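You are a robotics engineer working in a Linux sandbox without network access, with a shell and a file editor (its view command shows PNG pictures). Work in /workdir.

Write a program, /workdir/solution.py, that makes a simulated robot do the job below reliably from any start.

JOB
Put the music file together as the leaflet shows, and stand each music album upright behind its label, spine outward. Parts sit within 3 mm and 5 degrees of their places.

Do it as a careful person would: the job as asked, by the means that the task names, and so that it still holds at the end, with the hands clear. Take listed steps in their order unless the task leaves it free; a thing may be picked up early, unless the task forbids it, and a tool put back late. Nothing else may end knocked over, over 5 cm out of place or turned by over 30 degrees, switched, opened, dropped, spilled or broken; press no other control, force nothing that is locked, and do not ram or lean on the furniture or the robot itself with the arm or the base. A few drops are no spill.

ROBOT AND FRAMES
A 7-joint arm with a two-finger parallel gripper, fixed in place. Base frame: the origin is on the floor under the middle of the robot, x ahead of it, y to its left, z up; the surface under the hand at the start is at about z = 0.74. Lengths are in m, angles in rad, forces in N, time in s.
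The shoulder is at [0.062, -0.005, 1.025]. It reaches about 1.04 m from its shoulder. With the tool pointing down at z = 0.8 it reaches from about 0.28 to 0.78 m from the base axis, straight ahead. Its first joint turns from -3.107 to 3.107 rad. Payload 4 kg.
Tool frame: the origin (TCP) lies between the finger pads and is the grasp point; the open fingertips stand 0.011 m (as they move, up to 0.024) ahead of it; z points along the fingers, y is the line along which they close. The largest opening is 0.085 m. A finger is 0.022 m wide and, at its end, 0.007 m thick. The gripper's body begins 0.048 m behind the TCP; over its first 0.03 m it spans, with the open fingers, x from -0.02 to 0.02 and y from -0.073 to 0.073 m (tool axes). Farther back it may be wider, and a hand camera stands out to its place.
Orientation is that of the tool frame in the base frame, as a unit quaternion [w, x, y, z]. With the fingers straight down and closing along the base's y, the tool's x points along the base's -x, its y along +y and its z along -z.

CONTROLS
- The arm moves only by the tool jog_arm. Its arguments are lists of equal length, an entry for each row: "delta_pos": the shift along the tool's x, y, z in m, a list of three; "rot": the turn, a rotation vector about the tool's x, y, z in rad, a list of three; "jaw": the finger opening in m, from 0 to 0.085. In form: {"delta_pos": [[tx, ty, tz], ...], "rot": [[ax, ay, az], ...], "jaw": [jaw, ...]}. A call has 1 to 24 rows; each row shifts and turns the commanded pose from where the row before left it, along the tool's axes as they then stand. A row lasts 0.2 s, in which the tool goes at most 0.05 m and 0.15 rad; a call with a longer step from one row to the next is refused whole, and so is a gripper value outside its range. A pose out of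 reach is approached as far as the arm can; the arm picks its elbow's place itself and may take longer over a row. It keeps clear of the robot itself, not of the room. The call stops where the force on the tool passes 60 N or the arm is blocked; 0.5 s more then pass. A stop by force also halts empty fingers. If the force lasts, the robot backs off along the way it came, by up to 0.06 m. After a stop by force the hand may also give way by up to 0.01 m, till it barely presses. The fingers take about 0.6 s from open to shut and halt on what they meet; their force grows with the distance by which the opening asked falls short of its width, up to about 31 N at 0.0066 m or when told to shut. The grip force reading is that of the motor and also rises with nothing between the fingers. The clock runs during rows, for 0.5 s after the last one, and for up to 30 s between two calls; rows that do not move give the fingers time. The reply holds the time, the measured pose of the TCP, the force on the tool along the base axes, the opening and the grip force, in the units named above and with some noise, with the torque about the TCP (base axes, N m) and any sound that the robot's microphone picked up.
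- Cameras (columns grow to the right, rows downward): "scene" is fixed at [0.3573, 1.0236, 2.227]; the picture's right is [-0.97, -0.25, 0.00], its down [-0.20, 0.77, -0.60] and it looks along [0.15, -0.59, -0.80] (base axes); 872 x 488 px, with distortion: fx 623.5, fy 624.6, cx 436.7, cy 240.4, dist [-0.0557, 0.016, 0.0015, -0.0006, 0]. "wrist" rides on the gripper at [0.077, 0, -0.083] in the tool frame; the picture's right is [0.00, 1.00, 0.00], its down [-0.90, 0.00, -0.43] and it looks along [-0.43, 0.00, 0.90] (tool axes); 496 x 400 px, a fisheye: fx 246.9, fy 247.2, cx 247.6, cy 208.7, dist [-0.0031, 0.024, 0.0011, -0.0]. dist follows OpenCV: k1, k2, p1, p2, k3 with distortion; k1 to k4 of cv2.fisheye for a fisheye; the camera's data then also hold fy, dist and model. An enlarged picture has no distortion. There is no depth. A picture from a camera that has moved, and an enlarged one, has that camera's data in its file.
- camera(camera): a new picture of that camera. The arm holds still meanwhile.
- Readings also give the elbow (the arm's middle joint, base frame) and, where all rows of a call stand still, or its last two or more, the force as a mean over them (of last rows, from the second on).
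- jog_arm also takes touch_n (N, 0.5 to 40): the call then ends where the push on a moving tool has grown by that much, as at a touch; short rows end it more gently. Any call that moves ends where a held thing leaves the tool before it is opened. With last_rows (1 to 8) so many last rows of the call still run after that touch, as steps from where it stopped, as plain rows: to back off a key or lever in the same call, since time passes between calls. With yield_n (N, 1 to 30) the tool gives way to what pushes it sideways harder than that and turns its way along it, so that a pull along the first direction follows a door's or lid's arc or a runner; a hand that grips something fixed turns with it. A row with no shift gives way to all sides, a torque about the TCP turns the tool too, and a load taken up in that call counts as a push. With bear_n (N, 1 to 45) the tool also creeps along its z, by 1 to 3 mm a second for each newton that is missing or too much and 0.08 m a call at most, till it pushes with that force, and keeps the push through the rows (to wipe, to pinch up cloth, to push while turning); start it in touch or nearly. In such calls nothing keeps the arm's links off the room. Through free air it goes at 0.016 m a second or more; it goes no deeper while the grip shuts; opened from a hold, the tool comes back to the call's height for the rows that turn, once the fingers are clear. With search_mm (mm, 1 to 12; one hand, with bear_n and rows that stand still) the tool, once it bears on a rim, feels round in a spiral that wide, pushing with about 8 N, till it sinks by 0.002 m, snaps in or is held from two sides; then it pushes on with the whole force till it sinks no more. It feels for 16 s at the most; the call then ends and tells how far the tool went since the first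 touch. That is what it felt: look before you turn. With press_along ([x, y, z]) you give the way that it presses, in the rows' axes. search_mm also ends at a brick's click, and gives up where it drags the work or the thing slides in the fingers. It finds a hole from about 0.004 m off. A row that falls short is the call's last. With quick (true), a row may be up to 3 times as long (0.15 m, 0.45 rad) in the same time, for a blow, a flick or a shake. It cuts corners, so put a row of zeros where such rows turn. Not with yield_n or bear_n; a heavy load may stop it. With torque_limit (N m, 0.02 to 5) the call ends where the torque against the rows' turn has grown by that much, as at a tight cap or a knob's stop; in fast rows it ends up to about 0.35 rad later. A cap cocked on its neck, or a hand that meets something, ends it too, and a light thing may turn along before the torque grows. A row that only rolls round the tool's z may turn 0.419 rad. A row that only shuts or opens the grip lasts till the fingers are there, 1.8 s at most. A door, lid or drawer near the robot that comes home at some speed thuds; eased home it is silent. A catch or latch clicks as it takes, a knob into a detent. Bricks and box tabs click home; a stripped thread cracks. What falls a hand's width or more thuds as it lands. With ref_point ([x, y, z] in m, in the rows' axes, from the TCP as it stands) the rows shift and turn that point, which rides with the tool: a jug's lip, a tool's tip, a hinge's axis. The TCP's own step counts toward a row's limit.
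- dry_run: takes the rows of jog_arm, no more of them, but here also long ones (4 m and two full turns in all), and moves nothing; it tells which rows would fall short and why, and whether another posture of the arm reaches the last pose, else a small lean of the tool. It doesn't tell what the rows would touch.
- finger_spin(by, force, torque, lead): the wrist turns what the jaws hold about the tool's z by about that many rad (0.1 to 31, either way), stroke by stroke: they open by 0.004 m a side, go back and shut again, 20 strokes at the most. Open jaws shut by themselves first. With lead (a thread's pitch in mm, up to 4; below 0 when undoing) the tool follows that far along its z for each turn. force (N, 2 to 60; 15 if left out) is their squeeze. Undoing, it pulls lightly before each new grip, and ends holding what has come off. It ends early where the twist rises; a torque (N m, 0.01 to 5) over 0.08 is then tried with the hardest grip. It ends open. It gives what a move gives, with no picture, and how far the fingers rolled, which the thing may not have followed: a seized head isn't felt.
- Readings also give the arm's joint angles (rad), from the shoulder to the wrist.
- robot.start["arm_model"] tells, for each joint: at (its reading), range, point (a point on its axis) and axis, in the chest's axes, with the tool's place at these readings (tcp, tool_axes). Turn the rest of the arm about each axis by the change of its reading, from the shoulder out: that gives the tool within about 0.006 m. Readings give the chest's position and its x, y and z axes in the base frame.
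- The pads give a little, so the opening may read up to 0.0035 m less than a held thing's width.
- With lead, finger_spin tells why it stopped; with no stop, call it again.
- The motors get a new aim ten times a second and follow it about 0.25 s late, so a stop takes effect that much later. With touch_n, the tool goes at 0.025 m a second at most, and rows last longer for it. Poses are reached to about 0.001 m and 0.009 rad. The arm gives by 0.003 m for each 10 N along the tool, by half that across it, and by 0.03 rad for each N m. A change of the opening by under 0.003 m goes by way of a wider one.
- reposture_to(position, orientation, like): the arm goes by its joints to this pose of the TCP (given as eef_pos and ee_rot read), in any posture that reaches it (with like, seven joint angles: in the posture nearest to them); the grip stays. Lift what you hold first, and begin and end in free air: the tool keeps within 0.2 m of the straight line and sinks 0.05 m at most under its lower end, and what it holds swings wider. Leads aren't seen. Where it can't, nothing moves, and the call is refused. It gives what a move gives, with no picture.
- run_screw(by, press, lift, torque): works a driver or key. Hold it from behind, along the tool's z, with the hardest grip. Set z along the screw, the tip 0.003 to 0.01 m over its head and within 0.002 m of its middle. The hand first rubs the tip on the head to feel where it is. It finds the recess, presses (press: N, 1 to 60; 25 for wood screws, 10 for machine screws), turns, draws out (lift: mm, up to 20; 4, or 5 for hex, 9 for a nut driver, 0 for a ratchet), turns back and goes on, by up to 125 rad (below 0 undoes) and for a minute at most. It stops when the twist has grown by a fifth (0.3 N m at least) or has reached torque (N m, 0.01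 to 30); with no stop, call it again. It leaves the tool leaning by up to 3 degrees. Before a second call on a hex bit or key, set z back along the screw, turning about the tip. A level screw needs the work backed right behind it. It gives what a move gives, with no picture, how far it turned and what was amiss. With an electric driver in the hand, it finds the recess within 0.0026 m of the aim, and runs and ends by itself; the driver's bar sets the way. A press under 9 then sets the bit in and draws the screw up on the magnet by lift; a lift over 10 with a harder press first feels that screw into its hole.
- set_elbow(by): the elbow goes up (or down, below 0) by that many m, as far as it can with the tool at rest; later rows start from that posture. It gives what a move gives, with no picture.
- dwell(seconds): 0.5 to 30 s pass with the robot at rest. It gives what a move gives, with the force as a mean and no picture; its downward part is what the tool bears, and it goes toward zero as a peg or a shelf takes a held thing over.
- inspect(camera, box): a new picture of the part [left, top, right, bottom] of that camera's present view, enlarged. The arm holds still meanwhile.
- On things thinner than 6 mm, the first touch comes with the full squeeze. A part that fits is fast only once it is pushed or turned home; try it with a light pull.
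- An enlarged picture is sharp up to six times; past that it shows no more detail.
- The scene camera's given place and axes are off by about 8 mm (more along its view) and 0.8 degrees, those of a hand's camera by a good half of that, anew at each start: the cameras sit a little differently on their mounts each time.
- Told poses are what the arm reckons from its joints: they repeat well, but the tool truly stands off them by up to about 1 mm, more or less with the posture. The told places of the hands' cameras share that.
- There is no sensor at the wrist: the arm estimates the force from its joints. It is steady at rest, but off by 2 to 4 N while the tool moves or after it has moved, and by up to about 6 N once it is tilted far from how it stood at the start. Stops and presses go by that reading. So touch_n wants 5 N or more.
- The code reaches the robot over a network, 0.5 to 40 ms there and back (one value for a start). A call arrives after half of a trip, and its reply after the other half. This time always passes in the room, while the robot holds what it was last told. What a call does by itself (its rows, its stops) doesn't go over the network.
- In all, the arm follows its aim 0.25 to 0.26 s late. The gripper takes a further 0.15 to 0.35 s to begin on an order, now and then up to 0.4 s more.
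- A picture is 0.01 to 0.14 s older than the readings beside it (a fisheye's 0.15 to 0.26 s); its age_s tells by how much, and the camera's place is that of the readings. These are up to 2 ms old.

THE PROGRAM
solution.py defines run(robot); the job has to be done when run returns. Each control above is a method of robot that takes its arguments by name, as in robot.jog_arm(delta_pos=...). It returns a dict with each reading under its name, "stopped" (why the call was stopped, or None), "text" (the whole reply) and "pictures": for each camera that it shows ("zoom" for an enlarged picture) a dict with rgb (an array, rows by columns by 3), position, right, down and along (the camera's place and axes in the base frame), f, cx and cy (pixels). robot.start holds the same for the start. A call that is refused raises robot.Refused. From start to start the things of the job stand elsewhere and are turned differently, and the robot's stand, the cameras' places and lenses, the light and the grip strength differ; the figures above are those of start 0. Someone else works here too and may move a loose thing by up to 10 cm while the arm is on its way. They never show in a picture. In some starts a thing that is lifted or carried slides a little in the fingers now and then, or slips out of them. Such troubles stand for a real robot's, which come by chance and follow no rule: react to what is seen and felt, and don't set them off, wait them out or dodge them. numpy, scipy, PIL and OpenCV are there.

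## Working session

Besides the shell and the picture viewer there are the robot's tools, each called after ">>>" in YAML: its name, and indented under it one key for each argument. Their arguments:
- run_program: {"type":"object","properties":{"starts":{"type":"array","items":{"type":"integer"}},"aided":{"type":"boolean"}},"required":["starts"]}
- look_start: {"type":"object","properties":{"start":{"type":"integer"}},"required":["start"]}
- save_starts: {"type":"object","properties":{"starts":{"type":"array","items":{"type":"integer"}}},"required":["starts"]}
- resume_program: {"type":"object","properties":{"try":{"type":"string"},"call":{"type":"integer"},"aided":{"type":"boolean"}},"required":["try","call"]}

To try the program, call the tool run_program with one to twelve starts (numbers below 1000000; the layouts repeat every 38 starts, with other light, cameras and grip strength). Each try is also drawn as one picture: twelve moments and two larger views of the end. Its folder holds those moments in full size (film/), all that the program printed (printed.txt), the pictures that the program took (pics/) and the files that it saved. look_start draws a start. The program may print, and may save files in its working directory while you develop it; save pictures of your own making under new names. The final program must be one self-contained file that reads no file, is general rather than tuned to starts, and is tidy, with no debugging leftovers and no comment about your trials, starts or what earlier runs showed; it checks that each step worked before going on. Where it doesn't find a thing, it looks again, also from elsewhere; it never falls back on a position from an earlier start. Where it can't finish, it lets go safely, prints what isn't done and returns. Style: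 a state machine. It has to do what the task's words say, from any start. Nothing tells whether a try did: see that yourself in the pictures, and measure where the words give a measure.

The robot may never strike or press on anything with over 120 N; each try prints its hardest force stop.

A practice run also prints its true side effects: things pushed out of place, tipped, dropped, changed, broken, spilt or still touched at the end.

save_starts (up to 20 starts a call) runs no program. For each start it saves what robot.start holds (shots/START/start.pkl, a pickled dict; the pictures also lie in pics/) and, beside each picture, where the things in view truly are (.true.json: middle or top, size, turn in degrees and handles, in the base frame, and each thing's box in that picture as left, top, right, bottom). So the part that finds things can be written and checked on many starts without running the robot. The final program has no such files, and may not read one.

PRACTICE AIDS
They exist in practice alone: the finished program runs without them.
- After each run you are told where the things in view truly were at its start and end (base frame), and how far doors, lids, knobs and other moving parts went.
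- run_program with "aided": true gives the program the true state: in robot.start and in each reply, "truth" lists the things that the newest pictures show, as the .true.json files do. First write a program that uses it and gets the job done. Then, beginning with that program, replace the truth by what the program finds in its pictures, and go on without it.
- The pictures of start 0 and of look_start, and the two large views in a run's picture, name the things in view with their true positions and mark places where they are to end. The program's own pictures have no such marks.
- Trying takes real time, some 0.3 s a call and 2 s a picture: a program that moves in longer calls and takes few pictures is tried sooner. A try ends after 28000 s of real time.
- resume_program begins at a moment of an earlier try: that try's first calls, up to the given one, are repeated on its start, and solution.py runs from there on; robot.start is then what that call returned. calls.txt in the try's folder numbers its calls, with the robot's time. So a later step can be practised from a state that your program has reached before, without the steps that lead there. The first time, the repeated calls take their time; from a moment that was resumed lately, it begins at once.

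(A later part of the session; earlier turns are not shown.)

```bash
cd /workdir; cat dev/s/e_job.py
```

```text
# ---------------------------------------------------------------- the job

@dataclass(frozen=True, eq=False)
class Kind:
    """How one kind of part is handled."""
    name: str
    shape: Shape
    grip_at: tuple      # x and z of the grasp on the part
    lean: float         # of the fingers at the grasp
    gap: float          # opening that goes round the part
    release: float      # opening that lets go of it in the file
    sunk: float         # how deep it stands in its holder
    most_sag: float     # how far it may slide in the fingers before it is gripped anew
    carried: float      # height of its foot over the mat on the way
    cue: object         # what tells how it hangs in the fingers


MIRROR = Kind("mirror panel", PANEL, (0, 128), 15, 24, 20, 27, 17, 182, plate_cue)
WALL = Kind("divider", DIVIDER, (5, 112), 20, 20, 14, 27, 16, 182, plate_cue)
TAG = Kind("label", LABEL, (0, 58), 0, 20, 11, 15, 12, 100, label_cue)
LYING = Kind("album", ALBUM_LYING, (0, 134), 0, 28, 28, 46, 5, 190, album_cue)
STANDING = Kind("album", ALBUM_STANDING, (0, 201), 20, 36, 19, 46, 13, 250, album_cue)

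HOLDER_FLOOR = 6.0      # over the mat
FILE_FLOOR = 12.0
TRAVEL_HEIGHT = 290.0
UPEND = shift(z=74) @ pitch(90) @ shift(z=-105)     # the standing album within the lying one


@dataclass(eq=False)
class Part:
    kind: Kind
    colour: str
    goal: np.ndarray                # in the file's frame
    pose: np.ndarray = None         # where it was last seen at rest
    home: np.ndarray = None         # where it last stood in its holder
    done: bool = False
    first: np.ndarray = None        # where it was first seen
    handled: bool = False
    dropped: bool = False
    troubles: int = 0

    def name(self):
        return f"{self.colour} {self.kind.name}"

    def stands_at(self, pose):
        """Note its pose in the holder. Once it has been handled, its top may lean off its slot."""
        lean = (inv(pose) @ self.home)[1, 3] if self.handled else 0
        self.pose, self.home = pose, pose @ shift(y=lean if abs(lean) < 12 else 0)

    def paint(self):
        """The colour of its upper edge; the pages at an album's head have none."""
        return None if self.kind is STANDING else self.colour


class State(enum.Enum):
    FIND_FILE = enum.auto()
    CALIBRATE = enum.auto()
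    READ_LEAFLET = enum.auto()
    CHOOSE = enum.auto()
    SURVEY = enum.auto()
    DRAW_FILE = enum.auto()
    LOCATE = enum.auto()
    GAUGE_PANEL = enum.auto()
    GRASP = enum.auto()
    STAND_UP = enum.auto()
    CARRY = enum.auto()
    INSERT = enum.auto()
    CHECK = enum.auto()
    PUT_BACK = enum.auto()
    SEARCH_LABEL = enum.auto()
    PICK_UP_LABEL = enum.auto()
    LAY_LABEL = enum.auto()
    SEARCH_BOARD = enum.auto()
    PICK_UP_BOARD = enum.auto()
    STAND_FALLEN = enum.auto()
    WITHDRAW = enum.auto()
    REVIEW = enum.auto()
    FINISH = enum.auto()
    DONE = enum.auto()


class Job:
    """The state machine. Each state is the method of its name, and gives the next state."""

    MOST_TROUBLES = 14

    def __init__(self, robot):
        self.arm = Arm(robot)
        self.eye = Eye(robot, self.arm)
        self.file = shift(600, 0, 742)      # until it is found: the middle of the reach
        self.parts, self.part = [], None
        self.held = np.eye(4)               # the held part in the tool's frame
        self.album_slots = []
        self.drawn = False                  # whether the file has been pulled nearer
        self.rack = self.relief = None      # the emptied rack, and all that stands on the mat
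        self.fallen = None                  # the pose of a fallen part, until it stands again
        self.failed_grips = []              # the tool's poses in vain tries to pick it up
        self.surveys = self.troubles = self.reviews = 0

    def run(self):
        state = State.FIND_FILE
        while state is not State.DONE:
            try:
                state = getattr(self, state.name.lower())()
            except (Trouble, self.arm.robot.Refused, ValueError) as trouble:
                state = self.react(state, trouble)

    def react(self, state, trouble):
        """The state that deals with a step gone wrong."""
        part = self.part
        print(f"{state.name.lower()}{f' ({part.name()})' if part else ''}: {trouble}")
        if state is State.FINISH:
            return State.DONE
        if part is None:
            self.troubles += 1
            if self.troubles > self.MOST_TROUBLES:
                return State.FINISH
            return State.CHOOSE if self.parts else State.FIND_FILE
        part.troubles += 1
        spent = part.troubles > self.MOST_TROUBLES
        if self.arm.holding:
            return self.react_holding(state, trouble, spent)
        if spent:
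            return State.FINISH
        if state is State.CHECK and not isinstance(trouble, (Stuck, Unseen)):
            return State.CHECK
        if isinstance(trouble, Unseen):
            return self.look_again(state)
        if state is State.INSERT:
            part.pose = self.file @ part.goal
        part.dropped |= isinstance(trouble, Dropped)
        if part.kind is TAG:
            lost = state is State.GRASP and isinstance(trouble, Blocked)
        else:
            lost = isinstance(trouble, Dropped) or state is State.GRASP and part.troubles % 2 == 0
        if lost:
            part.pose = None
        return State.WITHDRAW

    def react_holding(self, state, trouble, spent):
        """Try again with the part in the hand, or put it down to grip it afresh."""
        if spent and state in (State.PUT_BACK, State.LAY_LABEL, State.STAND_FALLEN):
            return State.FINISH
        if self.fallen is not None:
            lay = self.part.kind is TAG and state is not State.LAY_LABEL
            return State.LAY_LABEL if lay else State.STAND_FALLEN
        askew = isinstance(trouble, (Slid, Stuck)) or state is State.INSERT and isinstance(trouble, Blocked)
        again = state in (State.CARRY, State.INSERT) and self.part.troubles % 3
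        return State.CARRY if again and not askew else State.PUT_BACK

    def look_again(self, state):
        """The next way to look for the part: in the holders, in the file, or all over the mat."""
        part = self.part
        part.pose = None
        if part.home is None or state in (State.SEARCH_LABEL, State.SEARCH_BOARD):
            return State.SURVEY
        if state is State.CHOOSE:
            in_file = part.kind is TAG or part.kind is not LYING and self.surveys % 2 == 0
            return State.CHECK if in_file else State.SEARCH_BOARD
        if part.kind is TAG:
            return State.SEARCH_LABEL
        return State.SEARCH_BOARD if part.dropped else State.SURVEY

    # ---- helpers

    def travel(self, goal, jaw=None):
        """Take the hand, and what it holds, over everything to a pose."""
        arm, height = self.arm, self.file[2, 3] + TRAVEL_HEIGHT
        if arm.holding:
            height += self.part.kind.carried - 60
        elif max(leaning(arm.aim), leaning(goal)) > 50:
            height += 70
        arm.rise(height, rest=0)
        arm.swing(arm.reachable(shift(z=max(0, height - goal[2, 3])) @ goal))
        arm.jaw = jaw or arm.jaw
        arm.move(arm.reachable(goal))

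    def solids(self, but=None):
        """The parts that may hide something from the camera."""
        known = [part for part in self.parts if part.pose is not None and part is not but]
        solids = [(part.kind.shape, self.file @ part.goal if part.done else part.pose)
                  for part in known if not (part is self.part and self.arm.holding)]
        if self.arm.holding:
            solids.append((self.part.kind.shape, self.arm.aim @ self.held))
        return solids

    def in_file(self, pose):
        return (abs((inv(self.file) @ pose)[:2, 3]) < 100).all()

    def look_at_file(self, *more):
        return self.eye.close(apply(self.file, [*FILE.corners(), *more]))

    def track_file(self, views):
        """Bring the file's pose up to date; it is loose and may have been moved."""
        def unmoved(pose):
            return distance(pose, self.file) < 2

        solids, fits = self.solids(), []
        for span, turn, step, enough in ((0, 0, 0, 0.68), (14, 4, 1.0, 0.41), (130, 30, 2.0, 0.5)):
            guess = self.file
            if span > 100:
                views = views + [self.eye.wide()]
                solids = solids[-1:] if self.arm.holding else []
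            if span:
                turns = np.arange(-turn, turn + step, step)
                guess, _ = Scan(FILE, guess, views, (span, span), turns, step, solids=solids).best()
            fits.append(fit(FILE, guess, views, (2, 2, 0.3, 0, 0, 1), solids=solids))
            pose, support = max(fits, key=lambda found: found[1] + 0.1 * unmoved(found[0]))
            if support > (0.3 if span > 100 and unmoved(pose) else enough):
                moved = distance(pose, self.file)
                self.file = pose
                return moved
        raise Trouble("the file does not show")

    def measure(self, part, span, least=0.22):
        """Look at a part from where the hand is, within a span of where it is thought to be."""
        shape = part.kind.shape
        top = shape.corners()[1::2]
        view = self.eye.close(apply(part.pose, np.r_[top + (*span, 0), top - (*span, 0)]))
        paint = None if part.kind is MIRROR else part.paint()       # from above, a mirror's edge glares
        scan = Scan(shape, part.pose, [view], span, np.arange(-6, 6.1, 0.75), 0.5, paint)
        pose, score = scan.best(() if self.in_file(part.pose) else self.solids(but=part))
        pose, support = fit(shape, pose, [view], (1, 1, 0, 0, 0, 2), radii=(0.8, 0.6))
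        if support < 0.4 or score < (least if paint else 0.43):
            raise Unseen("it is not where it was")
        part.pose = pose

    def sag(self):
        """How far the held part is known to have slid down since it was gripped."""
        return inv(self.held)[2, 3] - self.part.kind.grip_at[1]

    def look_in_hand(self, drops):
        """A view of the held part, and for each drop below its pose how well that fits the view."""
        kind = self.part.kind
        ends = apply(self.arm.aim @ self.held, kind.shape.ends)
        view = self.eye.close([*ends, *(ends - (0, 0, 35)), self.arm.aim[:3, 3]])
        return view, kind.cue(kind.shape, view.tool @ self.held, view, drops, self.part.colour)

    def find_far_corner(self):
        """While a gripped plate still stands, its far corner tells where it is along its length."""
        drops = np.arange(-14, 14, 0.2)
        view, score = self.look_in_hand(drops)
        if score.max() > 0.15:
            camera = apply(inv(view.tool @ self.held), view.camera()[:3, 3])
            x, _, z = camera - self.part.kind.shape.ends[0]
            drop = drops[score.argmax()]
            self.held = self.held @ shift(x=x * drop / (z + drop))

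    def check_hold(self):
        """See how the part hangs. Gives how far it has slid since the last look, None if unclear."""
        if self.arm.level() or self.fallen is not None:
            return None
        least = -max(0, self.sag())
        drops = np.arange(least - 7, 45, 0.2)
        view, score = self.look_in_hand(drops)
        score *= np.interp(drops, (least - 4, least - 2.5), (0.5, 1))
        score *= np.interp(abs(drops), (1.5, 2.5, 45), (1, 0.9, 0.7))
        if score.max() < 0.08:
            return None
        sag = drops[score.argmax()]
        pose, _ = fit(self.part.kind.shape, shift(z=-sag) @ view.tool @ self.held, [view],
                      (0, 0.3, 0, 0, 0, 0.1), radii=(1.0, 0.7))
        self.held = inv(view.tool) @ pose
        return sag

    def require_hold(self):
        if self.check_hold() is None:
            raise Slid("it does not show in the fingers as it should")
        if self.sag() > self.part.kind.most_sag:
            raise Slid("it has slid too far in the fingers")

    def gap(self, part):
        """The opening that goes round a part where it stands."""
        return part.kind.release + 5 if self.in_file(part.pose) else part.kind.gap

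    def grasp_pose(self, part):
        """The tool's pose at the grasp, leaning as far as the reach calls for."""
        (x, z), lean = part.kind.grip_at, part.kind.lean
        if part.kind is TAG and self.in_file(part.pose):
            z = max(z, self.file[2, 3] + 113 - part.pose[2, 3])
        while part.kind is LYING and lean < 40 and self.arm.stretch(
                part.pose @ shift(x, 0, z + 55) @ pointing(lean)) > Arm.FARTHEST:
            lean += 1
        return part.pose @ shift(x, 0, z) @ pointing(lean)

    def bring(self, *poses, **options):
        """Move so that the held part goes through these poses."""
        self.arm.move(*(pose @ inv(self.held) for pose in poses), **options)

    def lift(self):
        """Raise the held part to the height at which it is carried."""
        way = self.file[2, 3] + self.part.kind.carried - (self.arm.aim @ self.held)[2, 3]
        self.arm.rise(self.arm.aim[2, 3] + way, step=15, rest=0)

    def feel_down(self, path, start, end, limit, step=2.0):
        """Lower the part along path(height) in steps, and yield each height at which it bears."""
        self.bring(path(start + 3), path(start), step=20, rest=3)
        free, height = self.arm.force[2], start
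        while height > end:
            height = max(end, height - step)
            self.bring(path(height))
            while self.arm.force[2] - free > limit:
                yield height

    def enter(self, path, start, end, across, onward=0, limit=3.0, step=2.0):
        """Lower the part into a slot; where it bears on the rim, slide it to and fro across it."""
        sweeps = [1.5, 2.5, 3.5, 2.0, 3.0]
        for height in self.feel_down(path, start, end, limit, step):
            if not sweeps:
                raise Stuck("it does not go into its slot")
            width = sweeps.pop(0)
            if (self.check_hold() or 0) > 2:
                self.bring(path(height + 3), path(height))
                continue
            ends = [shift(*across * width * side + onward * width) @ path(height) for side in (1, 1, -1, -1)]
            self.bring(*ends, path(height), step=1.3)

    def lower(self, path, floor):
        """Lower the part within its slot until it bears. Gives how far over the floor it is then."""
        try:
            self.bring(path(floor + 10), touch=12)
            self.bring(path(floor - 8), step=1.5, touch=7)
        except Blocked:
            pass
        return (self.arm.pose @ self.held - path(floor))[2, 3]

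    def seat(self, path, floor, slack=3):
        over = self.lower(path, floor)
        if over > slack and over - (self.check_hold() or 0) > slack + 1:
            raise Stuck("it does not go all the way down")

    def let_go(self):
        self.arm.grip(max(self.part.kind.gap, self.arm.opening + 10))

    def set_down(self, pose):
        """Stand the held part in a slot of a holder, from above, and let go."""
< truncated lines 338-760 >
...r part in self.parts if part.kind.name in names and part.first is not None]
        x, y, _ = np.mean([first[:3, 3] for first in firsts], 0)
        return shift(x, y, self.file[2, 3]) @ yaw(np.median([heading(first) for first in firsts]))

    def surroundings(self):
        """All that is known to stand on the mat, but for the fallen part."""
        rack = self.holder(MIRROR.name, WALL.name) if self.rack is None else self.rack
        strip = [(STRIP, part.first) for part in self.parts if part.kind is TAG and part.first is not None]
        block = self.holder(LYING.name)
        return self.solids() + strip + [(FILE, self.file), (RACK, rack), (BOOK_BLOCK, block)]

    def room(self, tool, hand):
        """How far the hand at this pose keeps over all that stands on the mat."""
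        at_ease = self.arm.at_ease(tool, 58.5 if self.part.kind is TAG else 100)
        return self.relief.clearance(tool, hand) if at_ease else -np.inf

    def first_place(self, places, held, hand):
        return next((place for place in places if self.room(place @ inv(held), hand) > 1
                     and self.arm.attains(place @ inv(held))), None)

    def slots(self):
        """The free places in the part's holder, each facing all the ways in which it may stand."""
        kind = self.part.kind
        if kind is STANDING:
            return self.album_slots[::-1]
        homes = [part.home for part in self.parts if part.kind is kind and (part.done or part is self.part)]
        homes.sort(key=lambda home: -distance(home, self.file))
        return [home @ yaw(turn) for home in homes for turn in ((0,) if kind is WALL else (0, 180))]

    def fly_to(self, places):
        """Carry the fallen part to just over the first place that has room."""
        place = self.first_place(places, self.held, hand_points(self.arm.opening + 10))
        if place is None:
            raise Stuck("the hand has no room to put it down")
        self.travel(shift(z=self.part.kind.sunk + 55) @ place @ inv(self.held))
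        return place

    def stand_fallen(self):
        """Stand the part in its holder, from where it is gripped in the usual way."""
        part = self.part
        place = self.fly_to(self.slots())
        if part.kind is TAG:
            self.set_down(place)
            part.pose, part.home, part.dropped = self.upright(part.pose), self.upright(place), False
        else:
            self.ease_down(place)
            if part.pose is not None and part.pose[0, 0] < 0:
                part.pose, part.home = part.pose @ yaw(180), part.home @ yaw(180)
        return State.WITHDRAW

    # ---- a fallen panel, divider or album

    def stain(self, tool, middle, size):
        """What shows of the part's colour in a cube round a point, seen with the tool at a pose."""
        self.travel(tool, jaw=85)
        view = self.eye.close(middle + np.array(list(itertools.product((-size, size), repeat=3))))
        solids = self.surroundings()
        confusing = {MIRROR: (DIVIDER, RACK, BOOK_BLOCK, STRIP, OFF_MAT), WALL: (PANEL, DIVIDER, OFF_MAT),
                     STANDING: (PANEL,)}[self.part.kind]
        alike = [solid for solid in solids + [(OFF_MAT, self.file)] if solid[0] in confusing]
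        return Stain(view, self.part.colour, solids, alike)

    def search_board(self):
        """Look for the part from all round, and measure how it lies."""
        part, aside = self.part, (0, 30, -30)[self.part.troubles % 3]
        part.pose = None
        if part.kind is LYING:
            part.kind, part.home = STANDING, part.home @ shift(x=-30)
            self.album_slots.append(part.home)
        side = np.sign((inv(self.file) @ part.home)[1, 3])
        stains = [self.stain(self.file @ shift(aside - 70, side * y, 340) @ pointing(5),
                             apply(self.file, (-40, side * y, 60)), 180) for y in (360, 220, 80, -60)]
        pose, support = None, 0
        if part.kind is MIRROR:     # among the dividers it takes on their colour
            pose, support = fit_on_edge(PANEL, [stain.view for stain in stains[:3]], part.colour,
                                        self.file @ shift(-30, side * 230), self.surroundings())
        self.fallen = pose if support > 0.78 else self.trace_colour(stains, aside)
        offset = untwist(inv(part.home) @ self.fallen)
        if abs(offset[1:]).max() < 5:
            part.pose = part.home @ shift(x=offset[0])
            return State.LOCATE
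        return State.PICK_UP_BOARD

    def trace_colour(self, stains, aside):
        """The pose in which the part covers its colour, in these views and in some closer ones."""
        part, floor = self.part, self.file[2, 3] - 6
        shape = part.kind.shape
        grid = apply(self.file, np.mgrid[-240:200:9, -540:540:9, 0:210:12].reshape(3, -1).T)
        places = grid[np.argsort(-sum(stain.at(grid) for stain in stains))[:1000:5]]
        turns = scatter(self.file, (0, 0, 0, 60, 25, 60 if part.kind is MIRROR else 25), len(places))
        starts = [frame(turn[:3, :3], place) for turn, place in zip(turns, places)]
        middle, cover = evolve(shape, stains, starts, floor, 250, 60)
        if cover < 0.01 or (inv(self.file) @ middle)[0, 3] < -240:
            raise Unseen("it does not show on the mat")
        spot = shift(middle[0, 3], middle[1, 3], self.file[2, 3] + 330)
        for x, y, turn in ((-10, 130, 0), (-10, -130, 0), (aside - 130, -90, 180), (aside - 130, 90, 180)):
            stains.append(self.stain(spot @ shift(x, y) @ pointing(8) @ yaw(turn), middle[:3, 3], 110))
        middle, _ = evolve(shape, stains, scatter(middle, [20] * 6, 60) + starts[::2], floor, 250, 60)
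        middle, cover = fit_stains(shape, stains, middle, floor, self.file)
        if cover < 0.03:
            raise Unseen("what shows on the mat is not it")
        if part.kind is STANDING and abs(middle[2, 1]) > 0.9:
            middle = head_first(middle, stains)
        pose, support = fit_frame(shape, [stain.view for stain in stains], middle, self.surroundings())
        return pose if support > 0.64 else middle @ shift(z=-shape.size[2] / 2)

    def plan_board_grip(self):
        """A grip that has room where the part lies and where it is to stand, and has not just failed."""
        self.relief = Relief(self.file, self.surroundings())
        grips, slots = board_grips(self.part.kind.shape), self.slots()
        hands = {opening: hand_points(opening, gap=True) for opening in {grip[2] for grip in grips}}
        for margin, (grip, straight, opening) in itertools.product((4, 0), grips):
            way = [self.fallen @ grip @ shift(z=-back) for back in (0, 20, 45, 70)]
            if (all(self.room(tool, hands[opening]) > margin for tool in way)
                    and all(unlike(way[0], failed) for failed in self.failed_grips)
                    and self.first_place(slots, inv(straight), hands[opening]) is not None
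                    and self.arm.attains(way[0]) and self.arm.attains(way[-1])):
                return way[0], inv(straight), opening
        self.failed_grips.clear()
        raise Trouble("the fingers have no room round it")

    def pick_up_board(self):
        """Pinch the fallen part at its rim and lift it free."""
        arm, thickness = self.arm, self.part.kind.shape.size[1]
        grip, self.held, opening = self.plan_board_grip()
        self.failed_grips.append(grip)
        self.travel(grip @ shift(z=-70), jaw=opening)
        arm.move(grip @ shift(z=-36), grip, step=20, touch=12)
        arm.grip(0)
        if not max(1.2, thickness - 3) < arm.opening < opening - 3:
            arm.grip(opening)
            raise Blocked("the fingers have not closed on it")
        arm.holding, height = True, arm.aim[2, 3]
        arm.rise(height + 35, step=6)
        if arm.opening > thickness + 2.5:
            with contextlib.suppress(Blocked):
                arm.move(grip, touch=14)
            arm.grip(opening)
            raise Blocked("the fingers have closed on more than the part")
        self.failed_grips.clear()
        arm.rise(height + 70, step=6)
        return State.STAND_FALLEN

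    # ---- a fallen label

    def find_rack(self):
        """Measure the emptied rack; it stands where the panel and the dividers stood."""
        guess = self.holder(MIRROR.name, WALL.name)
        self.travel(guess @ shift(-70, 0, 200) @ pointing(20))
        view = self.eye.close(apply(guess, RACK.corners()))
        pose, _ = Scan(RACK, guess, [view], (15, 15), np.arange(-4, 4.1, 1), 0.75).best()
        pose, support = fit(RACK, pose, [view], (2, 2, 0, 0, 0, 1))
        self.rack = pose if support > 0.4 else guess

    def upright(self, pose):
        """A standing label's pose, facing the way that it will in the file; both faces are alike."""
        return shift(*pose[:3, 3]) @ yaw(heading(self.file) + heading(inv(self.file) @ pose) % 180)

    def search_label(self):
        """Look for the label's colour all over the mat, and measure how it lies."""
        part, aside = self.part, (0, 30, -30)[self.part.troubles // 3 % 3]
        if self.rack is None:
            self.find_rack()
        looking_ahead = pointing(8) @ yaw(180)
        views = []
        for y in (330, 170, 10):
            self.travel(self.file @ shift(aside - 170, y, TRAVEL_HEIGHT) @ looking_ahead, jaw=85)
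            views.append(self.eye.wide())
        grid = np.stack(np.mgrid[-240:100:4, -140:440:4, 2:70:10], -1)
        outside = (abs(grid[..., :2]) > FILE.size[:2] / 2).any(-1)
        spot, score = find_colour(views, part.colour, apply(self.file, grid), outside)
        if score < 0.1:
            raise Unseen("it does not show on the mat")
        views = []
        for x, y in ((-45, 90), (-10, aside), (-45, -90)):
            self.travel(shift(spot[0] + x, spot[1] + y, self.file[2, 3] + 200) @ looking_ahead)
            views.append(self.eye.close(spot + np.array(list(itertools.product((-40, 40), repeat=3)))))
        middle, miss = fit_outline(LABEL, views, part.colour, spot)
        if miss > 1:
            raise Unseen("what shows on the mat is not the label")
        self.fallen = right_way_up(middle, views[1])
        if self.fallen[2, 2] > 0.98 and abs(self.fallen[2, 3] - self.file[2, 3] - HOLDER_FLOOR) < 3:
            part.pose, part.dropped = self.upright(self.fallen), False
            return State.LOCATE
        return State.PICK_UP_LABEL

    def beds(self):
        """Places on the rack for a label: flat along the bars, or tipped so that it falls across them."""
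        along = [shift(x, y, 34) @ yaw(turn) @ roll(-90)
                 for turn in (90, -90) for x in (-22, 22) for y in (0, 40, -40)]
        across = [shift(0, y, 42.5) @ yaw(turn) @ pitch(side) @ yaw(tip)
                  for y in (-20, 20) for turn in (90, -90) for side in (90, -90) for tip in (25, -25)]
        return [self.rack @ bed @ shift(z=-31) for bed in along + across]

    def plan_label_grip(self):
        """A grip from which the label can be stood up, or else one to lay it better with."""
        self.relief = Relief(self.file, self.surroundings())
        middle = self.fallen @ shift(z=31)
        gap = self.relief.clearance(middle, [(0, 0, z) for z in (-15, 0, 15)]) - 1.5
        if abs(middle[2, 1]) > 0.99 and abs(gap) < 3:
            turn = np.degrees(np.arctan2(-middle[0, 2], middle[1, 2]))
            self.fallen = shift(*middle[:3, 3] - (0, 0, gap)) @ yaw(turn) @ roll(-90) @ shift(z=-31)
        hands = {width: hand_points(width + 10) for width in LABEL.size}
        slots, beds, plans = self.slots(), self.beds(), []
        for grip, width in label_grips(self.fallen):
            held, hand = inv(grip) @ self.fallen, hands[width]
            if self.room(grip, hand) > 0:
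                if self.first_place(slots, held, hand) is not None:
                    return grip, width, State.STAND_FALLEN
                if self.first_place(beds, held, hand) is not None:
                    plans.append((grip, width, State.LAY_LABEL))
        if not plans:
            raise Trouble("the fingers have no room round it")
        return min(plans, key=lambda plan: (plan[1], abs((inv(self.fallen) @ plan[0])[2, 3] - 31) > 12))

    def pick_up_label(self):
        """Grip the fallen label by two of its edges or, if it lies on one, by its faces."""
        arm = self.arm
        grip, width, state = self.plan_label_grip()
        self.travel(shift(z=50) @ grip, jaw=width + 10)
        arm.move(shift(z=8) @ grip, touch=12)
        advance = fingertip(width) - fingertip(width + 10)
        try:
            arm.move(shift(z=advance - 2.5) @ grip, step=1.5, touch=7)
        except Blocked:
            arm.move(shift(z=advance + 0.4) @ arm.aim)
        arm.grip(0)
        if not max(1.2, width - 4) < arm.opening < width + 2:
            self.let_go()
            raise Blocked("the fingers have not closed on it")
        arm.holding, self.held = True, inv(arm.pose) @ self.fallen
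        face = -self.fallen[:3, 1]
        arm.move(shift(*(0, 0, 3) + 12 * face if face[2] > 0.4 else (0, 0, 15)) @ arm.aim, step=4)
        return state

    def lay_label(self):
        bed = self.fly_to(self.beds())
        self.lower(lambda height: shift(z=height) @ bed, 0)
        self.let_go()
        self.part.troubles += 1
        return State.WITHDRAW

    # ---- taking the hand away

    def withdraw(self):
        """Open the fingers and take the hand up and clear."""
        arm, part, height = self.arm, self.part, self.file[2, 3] + TRAVEL_HEIGHT
        arm.grip(max(arm.opening, part.kind.release))
        if (arm.level() or self.fallen is not None) and arm.aim[2, 3] < height:
            with contextlib.suppress(Short):
                arm.move(arm.aim @ shift(z=-45), step=15, rest=0)
        if arm.level() and self.fallen is None:
            self.tip_hand(arm.aim, (90, 45, 20))
        arm.rise(min(arm.aim[2, 3] + 60, height), step=15)
        if part.troubles > self.MOST_TROUBLES:
            return State.FINISH
        return State.LOCATE if part.pose is not None else self.look_again(State.WITHDRAW)

    def finish(self):
        """Tell what is not done, set down what is still held and take the hand clear."""
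        arm, left = self.arm, [part.name() for part in self.parts if not part.done]
        if not self.parts:
            print("Not done: the file or its leaflet was not found, so nothing was put together.")
        else:
            print("Not done: " + ", ".join(left) if left else "The music file is complete.")
        if arm.holding:
            lowest = apply(arm.aim @ self.held, self.part.kind.shape.corners())[:, 2].min()
            with contextlib.suppress(Trouble):
                arm.move(shift(z=self.file[2, 3] - lowest) @ arm.aim, step=10, touch=8)
            self.let_go()
        arm.rise(self.file[2, 3] + TRAVEL_HEIGHT + 60, step=25)
        return State.DONE


def run(robot):
    Job(robot).run()
```

```bash
cd /workdir; sed -n 336,765p dev/s/e_job.py
```

```text
    def set_down(self, pose):
        """Stand the held part in a slot of a holder, from above, and let go."""
        sunk, droop = self.part.kind.sunk, 12 if self.arm.level() else 0

        def path(height):
            return shift(z=height) @ pose @ shift(y=aside)

        for aside in (0, 2.5, -2.5, 4.5, -4.5):
            with contextlib.suppress(Stuck):
                self.enter(path, sunk + 12 + droop, max(6, sunk - 12), pose[:3, 1], limit=4, step=3)
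                self.seat(path, 0, 3 + droop)
                self.let_go()
                self.part.pose = path(0)
                return
        raise Stuck("it does not go into its holder")

    def ease_down(self, pose):
        """The same for a board that may hang askew; it swivels level in the fingers as it bears."""
        def bear():
            with contextlib.suppress(Blocked):
                self.bring(shift(z=-4) @ place, touch=10)
            return (self.arm.pose @ self.held - place)[2, 3]

        part, sunk = self.part, self.part.kind.sunk
        rack_gap = np.copysign(20, (inv(pose) @ self.holder(MIRROR.name, WALL.name))[1, 3])
        for aside in (0, 4, -4, 0 if part.kind is STANDING else rack_gap):
            place = pose @ shift(y=aside)
            self.bring(shift(z=sunk + 40) @ place, step=20)
            over = bear()
            if over > sunk - 8:
                self.bring(*(place @ shift(0, y, over - 1.5) for y in (2.5, 2.5, -2.5, -2.5, 0)), step=1.3)
                over = bear()
            if over <= sunk - 8:
                self.let_go()
                part.pose, part.home = place, pose
                if aside == rack_gap:
                    part.pose, part.dropped = None, True
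                return
            self.arm.rise(self.arm.aim[2, 3] + 20, rest=0)
        raise Stuck("it does not go into its holder")

    # ---- getting ready

    def find_file(self):
        views = []
        height = 1130 + 30 * (self.troubles % 3)
        for y in (0, 200, -200):
            self.travel(shift(480 + 40 * (self.troubles % 2), y, height) @ pointing(20))
            views.append(self.eye.wide())
        middle = shift(600, 0, self.file[2, 3])
        self.file, score = Scan(FILE, middle, views, (250, 400), np.arange(-45, 46, 3), 2.5).best()
        if score < 0.22:
            raise Unseen("the file does not show")
        return State.CALIBRATE

    def calibrate(self):
        """Measure how the camera truly sits on the hand, from views of the file all round."""
        views, poses = [], []
        for x, y, z, turn, lean in ((-60, -110, 280, 0, 20), (-40, 0, 250, -70, 15),
                                    (0, 0, 250, 0, 0), (-150, 0, 270, 0, 40),
                                    (-40, 0, 250, 70, 15), (-60, 110, 280, 0, 20)):
            self.travel(self.file @ yaw(turn) @ shift(x, y, z) @ pointing(lean))
            view = self.look_at_file()
            scans = [Scan(FILE, self.file @ shift(z=dz), [view], (15, 15), np.arange(-3, 4, 1.5), 1.25)
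                     for dz in range(-20, 21, 5)]
            guess, _ = max((scan.best() for scan in scans), key=lambda found: found[1])
            pose, support = fit(FILE, guess, [view], (5, 5, 5, 1, 1, 2), radii=(2, 1.5, 1, 1))
            if support > 0.5:
                views.append(view)
                poses.append(pose)
        if len(views) < 5:
            raise Unseen("the file does not show from all sides")
        self.file, support = calibrate(views, poses, self.eye.lens)
        if support < 0.5:
            self.eye.lens[:] = 0
            raise Unseen("the views of the file do not agree")
        white = np.median([view.sample(view.project(apply(self.file, (x, y, FILE_FLOOR))[None]))[0]
                           for view in views for x in (-20, 20) for y in (-25, 25)], 0)
        self.eye.balance = self.eye.balance * white.mean() / white
        return State.READ_LEAFLET

    def read_leaflet(self):
        """Read the order of the labels; two views have to agree on it."""
        orders = []
        for x, y, turn in ((-40, 0, 0), (-20, 70, 0), (-20, -70, 0), (-60, 0, 30), (-60, 0, -30)):
            stand = self.file @ shift(x, y) @ yaw(turn)
            self.travel(stand @ shift(z=330) @ pointing(45))
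            view = self.eye.close(apply(stand, [(220, -160, 0), (220, 160, 0), (400, 0, 250)]))
            order = read_order(view, self.file @ shift(100, 0, 160))
            if order and order in orders:
                break
            orders.append(order)
        else:
            raise Unseen("the leaflet cannot be read")
        side = 90 if self.file[1, 3] > -1 else -90
        places = list(zip(order, COMPARTMENTS))
        self.parts = (
            [Part(MIRROR, "copper", shift(82.8, 0, FILE_FLOOR) @ yaw(side))]
            + [Part(WALL, "pink", shift(1.5, y, FILE_FLOOR)) for y in DIVIDER_SLOTS]
            + [Part(TAG, colour, shift(-84.9, y, 48) @ yaw(90)) for colour, y in places]
            + [Part(LYING, colour, shift(1.4, y, FILE_FLOOR)) for colour, y in places])
        return State.SURVEY

    # ---- finding the parts

    def survey(self):
        """Look over the table on both sides of the file for the parts whose places are unknown."""
        x, aside, z = ((-50, 0, 320), (-90, 50, 370), (-10, -50, 350))[self.surveys % 3]
        self.surveys += 1
        views, front = [], []
        for y in (320, 200, -200, -320) if self.surveys == 1 else (340, 200, 0, -200, -340):
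            self.travel(self.file @ shift(x, y + aside, z) @ pointing(5), jaw=85)
            views.append(self.eye.close(apply(self.file, [(-190, y - 200, 40), (110, y + 200, 130)])))
            front.append(self.eye.close(apply(self.file, [(-200, y - 130, 50), (-110, y + 130, 50)])))
        missing = [part for part in self.parts if part.pose is None]
        scans = {}
        for part in sorted(missing, key=lambda part: -part.kind.shape.size.prod()):
            kind = part.kind
            if (kind, part.colour) not in scans:
                if kind is TAG:
                    grid = shift(-170, 0, HOLDER_FLOOR) @ yaw(90), front, (480, 110), np.arange(-30, 31, 6), 1
                else:
                    grid = shift(-20, 0, HOLDER_FLOOR), views, (220, 540), np.arange(-20, 21, 1.5), 1.5
                scans[kind, part.colour] = Scan(kind.shape, self.file @ grid[0], *grid[1:], part.paint())
            margin, least = (45, 0.11) if kind is TAG else (12, 0.27)
            pose, score = scans[kind, part.colour].best(self.solids() + [(FILE, self.file)], margin)
            if score > least:
                part.stands_at(pose)
                part.first = pose if part.first is None else part.first
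        return State.CHOOSE

    def choose(self):
        """The next part: the leaflet's order of kinds, and among albums the outermost first."""
        left = [part for part in self.parts if not part.done]
        if not left:
            self.part = None
            return State.REVIEW
        peers = [part for part in left if part.kind.name == left[0].kind.name]
        seen = [part for part in peers if part.pose is not None]
        if not seen:
            self.part = peers[0]
            raise Unseen("it is nowhere to be seen")
        self.part = max(seen, key=lambda part: (part.kind is STANDING, distance(part.pose, self.file)))
        if self.part.kind is MIRROR and not self.drawn and self.overreach() > 0:
            return State.DRAW_FILE
        return State.LOCATE

    def overreach(self):
        """By how much the arm is too short to hold the panel upright over its rails."""
        grip = shift(z=125 + MIRROR.grip_at[1]) @ pointing(MIRROR.lean)
        return self.arm.stretch(self.file @ self.part.goal @ grip) - Arm.FARTHEST

    def draw_file(self):
        """Pull the empty file a little nearer, with the fingers behind its front wall."""
        arm, hook = self.arm, shift(-55, 0, 82) @ pointing()
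        self.travel(self.file @ shift(z=150) @ hook, jaw=56)
        self.track_file([self.look_at_file()])
        way = min(38, self.overreach() + 10)
        arm.move(self.file @ shift(z=45) @ hook, rest=0)
        arm.move(self.file @ hook, touch=12)
        self.drawn = True
        arm.move(self.file @ shift(x=-12 - way) @ hook, step=4, touch=25)
        self.file = self.file @ shift(x=-way)
        arm.move(self.file @ hook, self.file @ shift(z=150) @ hook, step=25)
        self.track_file([self.look_at_file()])
        return State.CHOOSE

    def locate(self):
        """Measure the part from above, and once more just before the fingers go round it."""
        part = self.part
        self.fallen = None
        over = part.kind.shape.size[2] - part.kind.grip_at[1]
        back = -70 if part.kind is TAG else 0
        self.travel(shift(z=over + 105) @ self.grasp_pose(part) @ shift(x=back), jaw=self.gap(part))
        doubtful = part.kind is TAG and part.dropped and not self.in_file(part.pose)
        self.measure(part, (22, 14), 0.56 if doubtful else 0.22)
        self.arm.move(self.arm.reachable(shift(z=over + 36) @ self.grasp_pose(part)))
        self.measure(part, (3, 3))
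        if not self.in_file(part.pose):
            part.stands_at(part.pose)
        elif part.kind is STANDING and self.seated(part):
            part.done = True
            return State.CHOOSE
        if part.kind is LYING:
            self.album_slots.append(part.pose @ shift(x=-30))
        doubtful = part.kind is MIRROR and part.handled and not self.in_file(part.pose)
        return State.GAUGE_PANEL if doubtful else State.GRASP

    def gauge_panel(self):
        """The panel is nearly square. Its height, seen from both sides, tells if it is on its side."""
        def merit(shape):
            pose, score = Scan(shape, stand, views, (5, 5), np.arange(-1.5, 1.6, 0.5), 0.5).best()
            return score + fit(shape, pose, views, (1, 1, 0, 0, 0, 1), radii=(0.8, 0.6))[1]

        stand, views = self.part.pose, []
        for side in (-55, 55):
            self.arm.move(self.arm.reachable(stand @ shift(-44, side, 255) @ pointing(20)))
            views.append(self.eye.close(apply(stand, [(-95, 0, 160), (95, 0, 160)])))
        if merit(PANEL) > merit(PANEL_ON_SIDE):
            return State.GRASP
        self.fallen = stand @ shift(z=77.5) @ pitch(90) @ shift(z=-80)
        return State.PICK_UP_BOARD

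    # ---- handling a part

    def grasp(self):
        arm, part = self.arm, self.part
        goal = self.grasp_pose(part)
        over = part.kind.shape.size[2] - part.kind.grip_at[1]
        arm.move(arm.reachable(shift(z=over + 28) @ goal), goal, step=20, touch=14)
        arm.grip(0)
        if not -3 < arm.opening - part.kind.shape.size[1] < 2 or arm.opening < 1.2:
            raise Blocked("the fingers have not closed on it")
        arm.holding, part.handled, part.dropped = True, True, False
        error = untwist(inv(part.pose) @ goal @ inv(arm.pose) @ part.pose) * (1, 0, 1, 0, 1, 0)
        self.held = inv(goal) @ part.pose @ twist(error)
        if part.kind.cue is plate_cue:
            self.find_far_corner()
        arm.rise(goal[2, 3] + part.kind.sunk + 8, step=8)
        try:
            self.require_hold()
        except Slid:
            self.lower(lambda height: shift(z=height) @ part.pose, 0)
            arm.grip(self.gap(part))
            raise
        if part.kind.cue is plate_cue and not self.in_file(part.pose):
            self.step_aside()
        return State.STAND_UP if part.kind is LYING else State.CARRY

    def step_aside(self):
        """Bring a plate over a gap in the rack, where it would stay on edge if it fell."""
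        outward = np.sign((inv(self.file) @ self.part.pose)[1, 3])
        way = self.file[:3, :3] @ (-40, outward * (-20 if self.part.kind is MIRROR else 20), 4)
        self.arm.move(self.arm.reachable(shift(*way) @ self.arm.aim), step=20, rest=0)

    def tip_hand(self, place, leans):
        """Lean the hand through these angles within the arm's own plane, above a place."""
        arm = self.arm
        x, y, _ = place[:3, 3] - arm.shoulder
        spot = (shift(*arm.shoulder[:2], self.file[2, 3] + 360)
                @ yaw(np.degrees(np.arctan2(y, x))) @ shift(x=585))
        arm.rise(spot[2, 3], step=20, rest=0)
        arm.move(arm.reachable(spot @ pointing(leans[0])), rest=0)
        for lean in leans:
            arm.swing(arm.reachable(spot @ pointing(lean)))

    def stand_up(self):
        """Turn a lying album upright and stand it in the book block, to be gripped at its head."""
        arm, part = self.arm, self.part
        lean = leaning(arm.aim)
        upright = self.held @ UPEND
        roomy = [slot for slot in self.album_slots
                 if arm.stretch(slot @ shift(z=110) @ inv(upright)) > 300]
        slot = roomy[-1] if roomy else self.album_slots[0]
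        self.tip_hand(slot, (lean, lean + 45, lean + 90))
        part.kind, part.home, self.held = STANDING, slot, upright
        self.bring(shift(z=235) @ slot, shift(z=100) @ slot)
        self.set_down(slot)
        arm.move(arm.aim @ shift(z=-35), step=15, rest=0)
        self.tip_hand(slot, (lean + 90, lean + 45, 20))
        return State.LOCATE

    def carry(self):
        """Bring the part high over the file, and look at both."""
        def above(x, y):
            return self.file @ shift(x, y - goal[1, 3], kind.carried - goal[2, 3]) @ goal @ inv(self.held)

        arm, kind, goal = self.arm, self.part.kind, self.part.goal
        self.lift()
        aside = (inv(self.file) @ arm.aim)[1, 3]
        if kind in (WALL, STANDING) and abs(aside) > 130:
            arm.move(arm.reachable(above(-55, np.sign(aside) * 110)), step=35, rest=0)
        for _ in range(3):
            back = {TAG: -25, STANDING: -110}.get(kind, -30)
            arm.move(arm.reachable(above(back, goal[1, 3])), step=35)
            if self.track_file([self.look_at_file()]) < 8:
                break
        self.require_hold()
        return State.INSERT

    def hover(self, pose):
        """Hold the part just over its slot and take the last look at both."""
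        self.bring(pose, step=25)
        if self.track_file([self.look_at_file()]) > 8:
            raise Trouble("the file has moved")
        self.check_hold()

    def insert(self):
        arm, part = self.arm, self.part
        {MIRROR: self.insert_panel, WALL: self.insert_divider, TAG: self.insert_label,
         STANDING: self.insert_album}[part.kind](part.goal)
        arm.grip(part.kind.release)
        part.pose = self.file @ part.goal
        arm.rise(part.pose[2, 3] + part.kind.shape.size[2] + 32, step=15, rest=0)
        return State.CHECK

    def insert_panel(self, goal):
        """Tilt one corner into its rail, level the panel into the other, and slide it down."""
        def path(height, corner=77.5, tilt=0.0, back=0.0):
            for lean in np.arange(0, 12, 0.25):
                pose = (self.file @ shift(82.8 - back, 0, 137) @ pitch(-lean) @ yaw(heading(goal))
                        @ shift(corner, 0, height - 137) @ pitch(tilt) @ shift(x=-77.5))
                if self.arm.stretch(pose @ inv(self.held)) < Arm.FARTHEST + 5:
                    break
            return pose

        def levelling(height):
            slope = max(0, height - 131) / 155
            return path(min(height, 131), push - 10 * slope, np.degrees(slope))

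        self.hover(path(155, 75.5, 5.5, 15))
        across = self.file[:3, 0]
        self.bring(path(150, 75.5, 5.5))
        self.enter(lambda height: path(height, 75.5, 5.5), 142, 130, across)
        for push in (79.2, 80.5, 82):       # lightly against the first rail's wall, to clear the other
            with contextlib.suppress(Stuck):
                self.enter(levelling, 143, 129, across)
                break
        else:
            raise Stuck("it does not go into its second rail")
        self.bring(path(122), step=2)
        self.bring(*map(path, (105, 85, 60)), touch=14)
        self.seat(path, FILE_FLOOR)

    def insert_divider(self, goal):
        """Tilt the front corner between the front ribs, then level it into the rear ones."""
        def path(height, corner=-77.0, tilt=0.0):
            return self.file @ shift(corner, goal[1, 3], height) @ pitch(-tilt) @ shift(x=78.5)

        self.hover(path(110, -85, 8))
        across = self.file[:3, 1]
        self.bring(path(101, -82, 8), path(95, -74.7, 8), step=20)
        self.enter(lambda height: path(height, -74.7, 8), 90, 77, across, 0.7 * self.file[:3, 0])
        self.bring(path(72), step=2, turn=1.7)
        self.enter(path, 66, 52, across)
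        self.seat(path, FILE_FLOOR)

    def insert_label(self, goal):
        """Lay the label against the front wall and slide it down its pocket."""
        def path(height, back=0.0):
            return self.file @ shift(-84.3 - back, goal[1, 3], height) @ yaw(90)

        self.hover(path(97, 8))
        self.bring(path(84, 3), path(83.5), step=4)
        self.enter(lambda height: path(min(height, 83.5)), 83, 72, self.file[:3, 1])
        clear_of_wall = 113 - inv(self.held)[2, 3]
        self.bring(path(max(52, clear_of_wall), 0.6), step=10)

    def insert_album(self, goal):
        def path(height):
            return self.file @ shift(z=height - FILE_FLOOR) @ goal

        self.arm.move(self.arm.reachable(shift(x=-12) @ path(STANDING.carried) @ inv(self.held)), rest=0)
        self.bring(shift(x=-12) @ path(185), path(158), step=25)
        self.seat(path, FILE_FLOOR)

    # ---- checking and mending

    def view_from_both_sides(self, part):
        views = []
        back, lean = {STANDING: (130, 38), TAG: (66, 20)}.get(part.kind, (44, 20))
        heads = [(x, y, 222) for x in (-80, 80) for y in (-71, 71) if part.kind is STANDING]
        for side in (-55, 55):
            x, y, z = apply(part.goal, (0, side, part.kind.shape.size[2] + 95))
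            goal = self.file @ shift(x - back + (0, 20, -15)[part.troubles % 3], y, z) @ pointing(lean)
            self.arm.rise(goal[2, 3], rest=0)
            self.arm.move(self.arm.reachable(goal))
            views.append(self.look_at_file(*heads))
        self.track_file(views)
        return views

    def verify(self, part, views):
        """Measure a part in the file. It is done if it sits in its place."""
        shape, goal = part.kind.shape, self.file @ part.goal
        solids = self.solids(but=part)
        scans = [Scan(shape, goal @ shift(z=dz), views, (4, 14), (-2, -1, 0, 1, 2), 0.75,
                      part.paint(), solids) for dz in (0, 3, 7, 12, 18, 26)]
        guesses = sorted((scan.best() for scan in scans), key=lambda found: -found[1])[:3]
        fits = [(*fit(shape, guess, views, (2, 2, 2, 0, 0.5, 1), radii=(1.0, 0.8), solids=solids), score)
                for guess, score in guesses]
        pose, support, score = max(fits, key=lambda found: found[1] + found[2] / 2)
        part.done = False
        if support < 0.5 or score < 0.1:
            raise Unseen("it does not show in its place")
        part.pose = pose
        part.done = self.seated(part)

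    def seated(self, part):
        """Whether a part's foot is in its place; its top may lean across within the slot's play."""
        along, across, up = abs((inv(self.file @ part.goal) @ part.pose)[:3, 3])
        return along < 3 and across < 4.5 and up < 3

    def check(self):
        self.verify(self.part, self.view_from_both_sides(self.part))
        if not self.part.done:
            raise Stuck("it does not sit in its place")
        return State.CHOOSE

    def review(self):
        """Look over the albums once more, since one may have nudged another."""
        self.reviews += 1
        albums = sorted((part for part in self.parts if part.kind is STANDING),
                        key=lambda part: abs(part.goal[1, 3]))
        views = self.view_from_both_sides(albums[0])
        for self.part in albums:
            self.verify(self.part, views)
        self.part = None
        settled = all(part.done for part in albums)
        return State.FINISH if settled or self.reviews > 4 else State.CHOOSE

    def put_back(self):
        """Stand the held part in its holder again, to grip it afresh."""
        arm, part = self.arm, self.part
        self.lift()
        height = self.file[2, 3] + part.kind.carried - part.home[2, 3]
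        arm.move(arm.reachable(shift(z=height) @ part.home @ inv(self.held)), step=35)
        self.check_hold()
        (self.set_down if part.kind is TAG else self.ease_down)(part.home)
        return State.WITHDRAW

    # ---- a part that has fallen

    def holder(self, *names):
        """The pose of the holder in which parts of these names stood at first."""
        firsts = [part.first for part in self.parts if part.kind.name in names and part.first is not None]
        x, y, _ = np.mean([first[:3, 3] for first in firsts], 0)
        return shift(x, y, self.file[2, 3]) @ yaw(np.median([heading(first) for first in firsts]))

    def surroundings(self):
        """All that is known to stand on the mat, but for the fallen part."""
```

```bash
cd /workdir; cat dev/t40.py | head -40; echo ------; cat dev/t25.py | head -60; echo -----; cat dev/t47.py; cat dev/build.sh; cat dev/r.py
```

```text
exec(open('/workdir/dev/t25.py').read().split("if __name__")[0])
run,n,start=sys.argv[1],int(sys.argv[2]),sys.argv[3]
job=job_at(run,n,start); job.part=[q for q in job.parts if q.kind is TAG and q.pose is None][0]
job.rack=job.holder(MIRROR.name,WALL.name)
R=Relief(job.file,job.surroundings()); Relief=lambda *a:R
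_hp=hand_points; import functools; hand_points=functools.lru_cache(None)(_hp)
def chain(mid):
    out=''
    for k in range(4):
        job.fallen=mid@shift(z=-31)
        try: g,w,s=job.plan_label_grip()
        except Trouble: return out+'X'
        out+={3:'f',24:'e',62:'n'}[int(w)]
        if s is State.STAND_FALLEN: return out
        bed=job.first_place(job.beds(),inv(g)@job.fallen,hand_points(w+10))@shift(z=31)
        if abs(bed[2,1])>0.9: mid=bed
        else:
            c=bed[:3,3].copy(); c[2]=job.file[2,3]+32.5; z=bed[:3,2]
            mid=shift(*c)@yaw(np.degrees(np.arctan2(-z[0],z[1])))@roll(-90)
    return out+'?'
np.set_printoptions(precision=0)
for x,y in ((-150,0),(-130,-10),(-118,-10),(-105,40),(-60,125),(-115,200)):
    for name,base in (('flat',lambda t:shift(x,y,1.5)@yaw(t)@roll(-90)),('edge',lambda t:shift(x,y,12)@yaw(t+90)@pitch(90))):
        res=[]
        for t in range(0,360,30):
            m=job.file@base(t)
            free=R.clearance(m,LABEL.corners()-(0,0,31))>-0.5
            res.append(chain(m) if free else '-')
        print(x,y,name,' '.join(f'{r:4s}' for r in res),flush=True)
------
exec(open('/workdir/dev/t.py').read())
class Fake:
    class Refused(Exception): pass
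def job_at(run,n,start):
    r=Fake(); r.start=pickle.load(open(f'shots/{start}/start.pkl','rb')); job=Job(r)
    p=pickle.load(open(f'runs/{run}/v{n:03d}.pkl','rb')); job.file=p['file']
    job.parts=[Part(STANDING if q[1] else KINDS[q[0]],q[2],q[3],q[4],h,q[5]) for q,h in zip(p['parts'],p['homes'])]
    f=next(f['parts'] for f in (pickle.load(open(f'runs/{run}/v{k:03d}.pkl','rb')) for k in range(15,60)) if f['part'])
    for q,g in zip(job.parts,f): q.first=g[4]
    job.part=[q for q,raw in zip(job.parts,p['parts']) if raw[4] is p['part'][3]][0]
    job.album_slots=p['slots']; job.part.pose=None
    return job
def trial(job,name,rel):
    job.fallen=job.file@rel; t=time.time()
    try:
        g,h,o=job.plan_board_grip(); 
        print(f'{name:28s}',o,'tip',apply(inv(job.fallen)@g,(0,0,24)).round(),'askew',round(norm(untwist(inv(job.fallen)@g@h)[3:])),'z',g[:3,2],'x',g[:3,0],'lean',round(leaning(inv(h))),round(time.time()-t,1))
    except Trouble as e: print(f'{name:28s}','NONE',round(time.time()-t,1))
if __name__=='__main__':
  for run,nd,na in (('032_start63',65,None),('032_start66',None,138)):
    if nd:
        job=job_at(run,nd,run[9:])
        trial(job,'70 deg',shift(-29,84,1)@roll(-70))
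        trial(job,'on wall 30',shift(-29,83+64,1)@roll(30))
        trial(job,'on wall 44',shift(-29,168,1)@roll(44))
        trial(job,'on wall 8',shift(-29,103,1)@roll(8))
        trial(job,'flat on rack',shift(-29,190,33)@roll(-90))
        trial(job,'gap 34',shift(-29,191,7)@roll(-34))
        trial(job,'flat on file',shift(-29,-60,143)@roll(-90))
        trial(job,'in file pitched',shift(-10,30,45)@pitch(30))
    if na:
        job=job_at(run,na,run[9:])
        trial(job,'standing',shift(-86,-92,0))
        trial(job,'lean file 20',shift(-50,-140,0)@roll(-20))
        trial(job,'flat on albums',shift(-50,-320,161)@roll(-90))
        trial(job,'flat on albums2',shift(-50,-120,161)@roll(90))
        trial(job,'lean albums 35',shift(-50,-350,30)@roll(-35))
        trial(job,'lying in slot',shift(14,-310,6)@UPEND)
        for q in job.parts:
            if q.kind is LYING: q.pose=None
        trial(job,'flat on block',shift(-30,-170,58)@roll(90))
        trial(job,'70 on block',shift(-30,-92,6)@roll(58))
-----
exec(open('/workdir/dev/t.py').read())
import re
for d in sorted(glob.glob('runs/041_start*')):
    lines=open(d+'/log.txt').read().split('\n'); run=d[5:]; out=run
    l=next(l for l in lines if 'verify copper' in l); n=int(re.search(r' v(\d+)',l).group(1))
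    views=[L(run,n-1),L(run,n)]; p=views[1].p; stand=p['file']@p['parts'][0][3]
    def merit(shape):
        pose, score = Scan(shape, stand, views, (5, 5), np.arange(-1.5, 1.6, 0.5), 0.5).best()
        return round(score,2), round(float(fit(shape, pose, views, (1, 1, 0, 0, 0, 1), radii=(0.8, 0.6))[1]),2)
    print(run,merit(PANEL),merit(PANEL_ON_SIDE),merit(slab_shape(150,4,165)),flush=True)
#!/bin/bash
cd /workdir; cat dev/s/[a-e]_*.py > solution.py
if [ "$1" != final ]; then cat dev/z_debug.py >> solution.py; [ -n "$1" ] && echo "$1" >> solution.py; fi
python3 -c "exec(compile(open('solution.py').read(),'solution.py','exec'))" && wc -l solution.py
exec(open('/workdir/dev/t.py').read())
import json
def P(run,n,lens=np.zeros(7),w=20,balance=np.ones(3)):
    f=glob.glob(f'runs/{run}/pics/{n:03d}_[zw]*.json')[0]; d=json.load(open(f))
    d['rgb']=cv2.imread(f[:-4]+'png')[...,::-1]
    v=View(d,w,lens,balance); v.name=f'{run[-3:]} c{n}'; return v
def numbers(run): return sorted({int(os.path.basename(f).split('_')[0]) for f in glob.glob(f'runs/{run}/pics/*.json')})
def cal(run,file):
    ns=numbers(run)[4:10]; lens=np.zeros(7); views,poses=[],[]
    for n in ns:
        v=P(run,n,lens,85)
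        scans=[Scan(FILE,file@shift(z=dz),[v],(15,15),np.arange(-3,4,1.5),1.25) for dz in (-10,-5,0,5,10)]
        g,_=max((s.best() for s in scans),key=lambda f:f[1]); p,su=fit(FILE,g,[v],(5,5,5,1,1,2),radii=(2,1.5,1,1))
        if su>.5: views.append(v); poses.append(p)
    F,su=calibrate(views,poses,lens)
    white=np.median([v.sample(v.project(apply(F,(x,y,FILE_FLOOR))[None]))[0] for v in views for x in (-20,20) for y in (-25,25)],0)
    return F,lens,white.mean()/white
```

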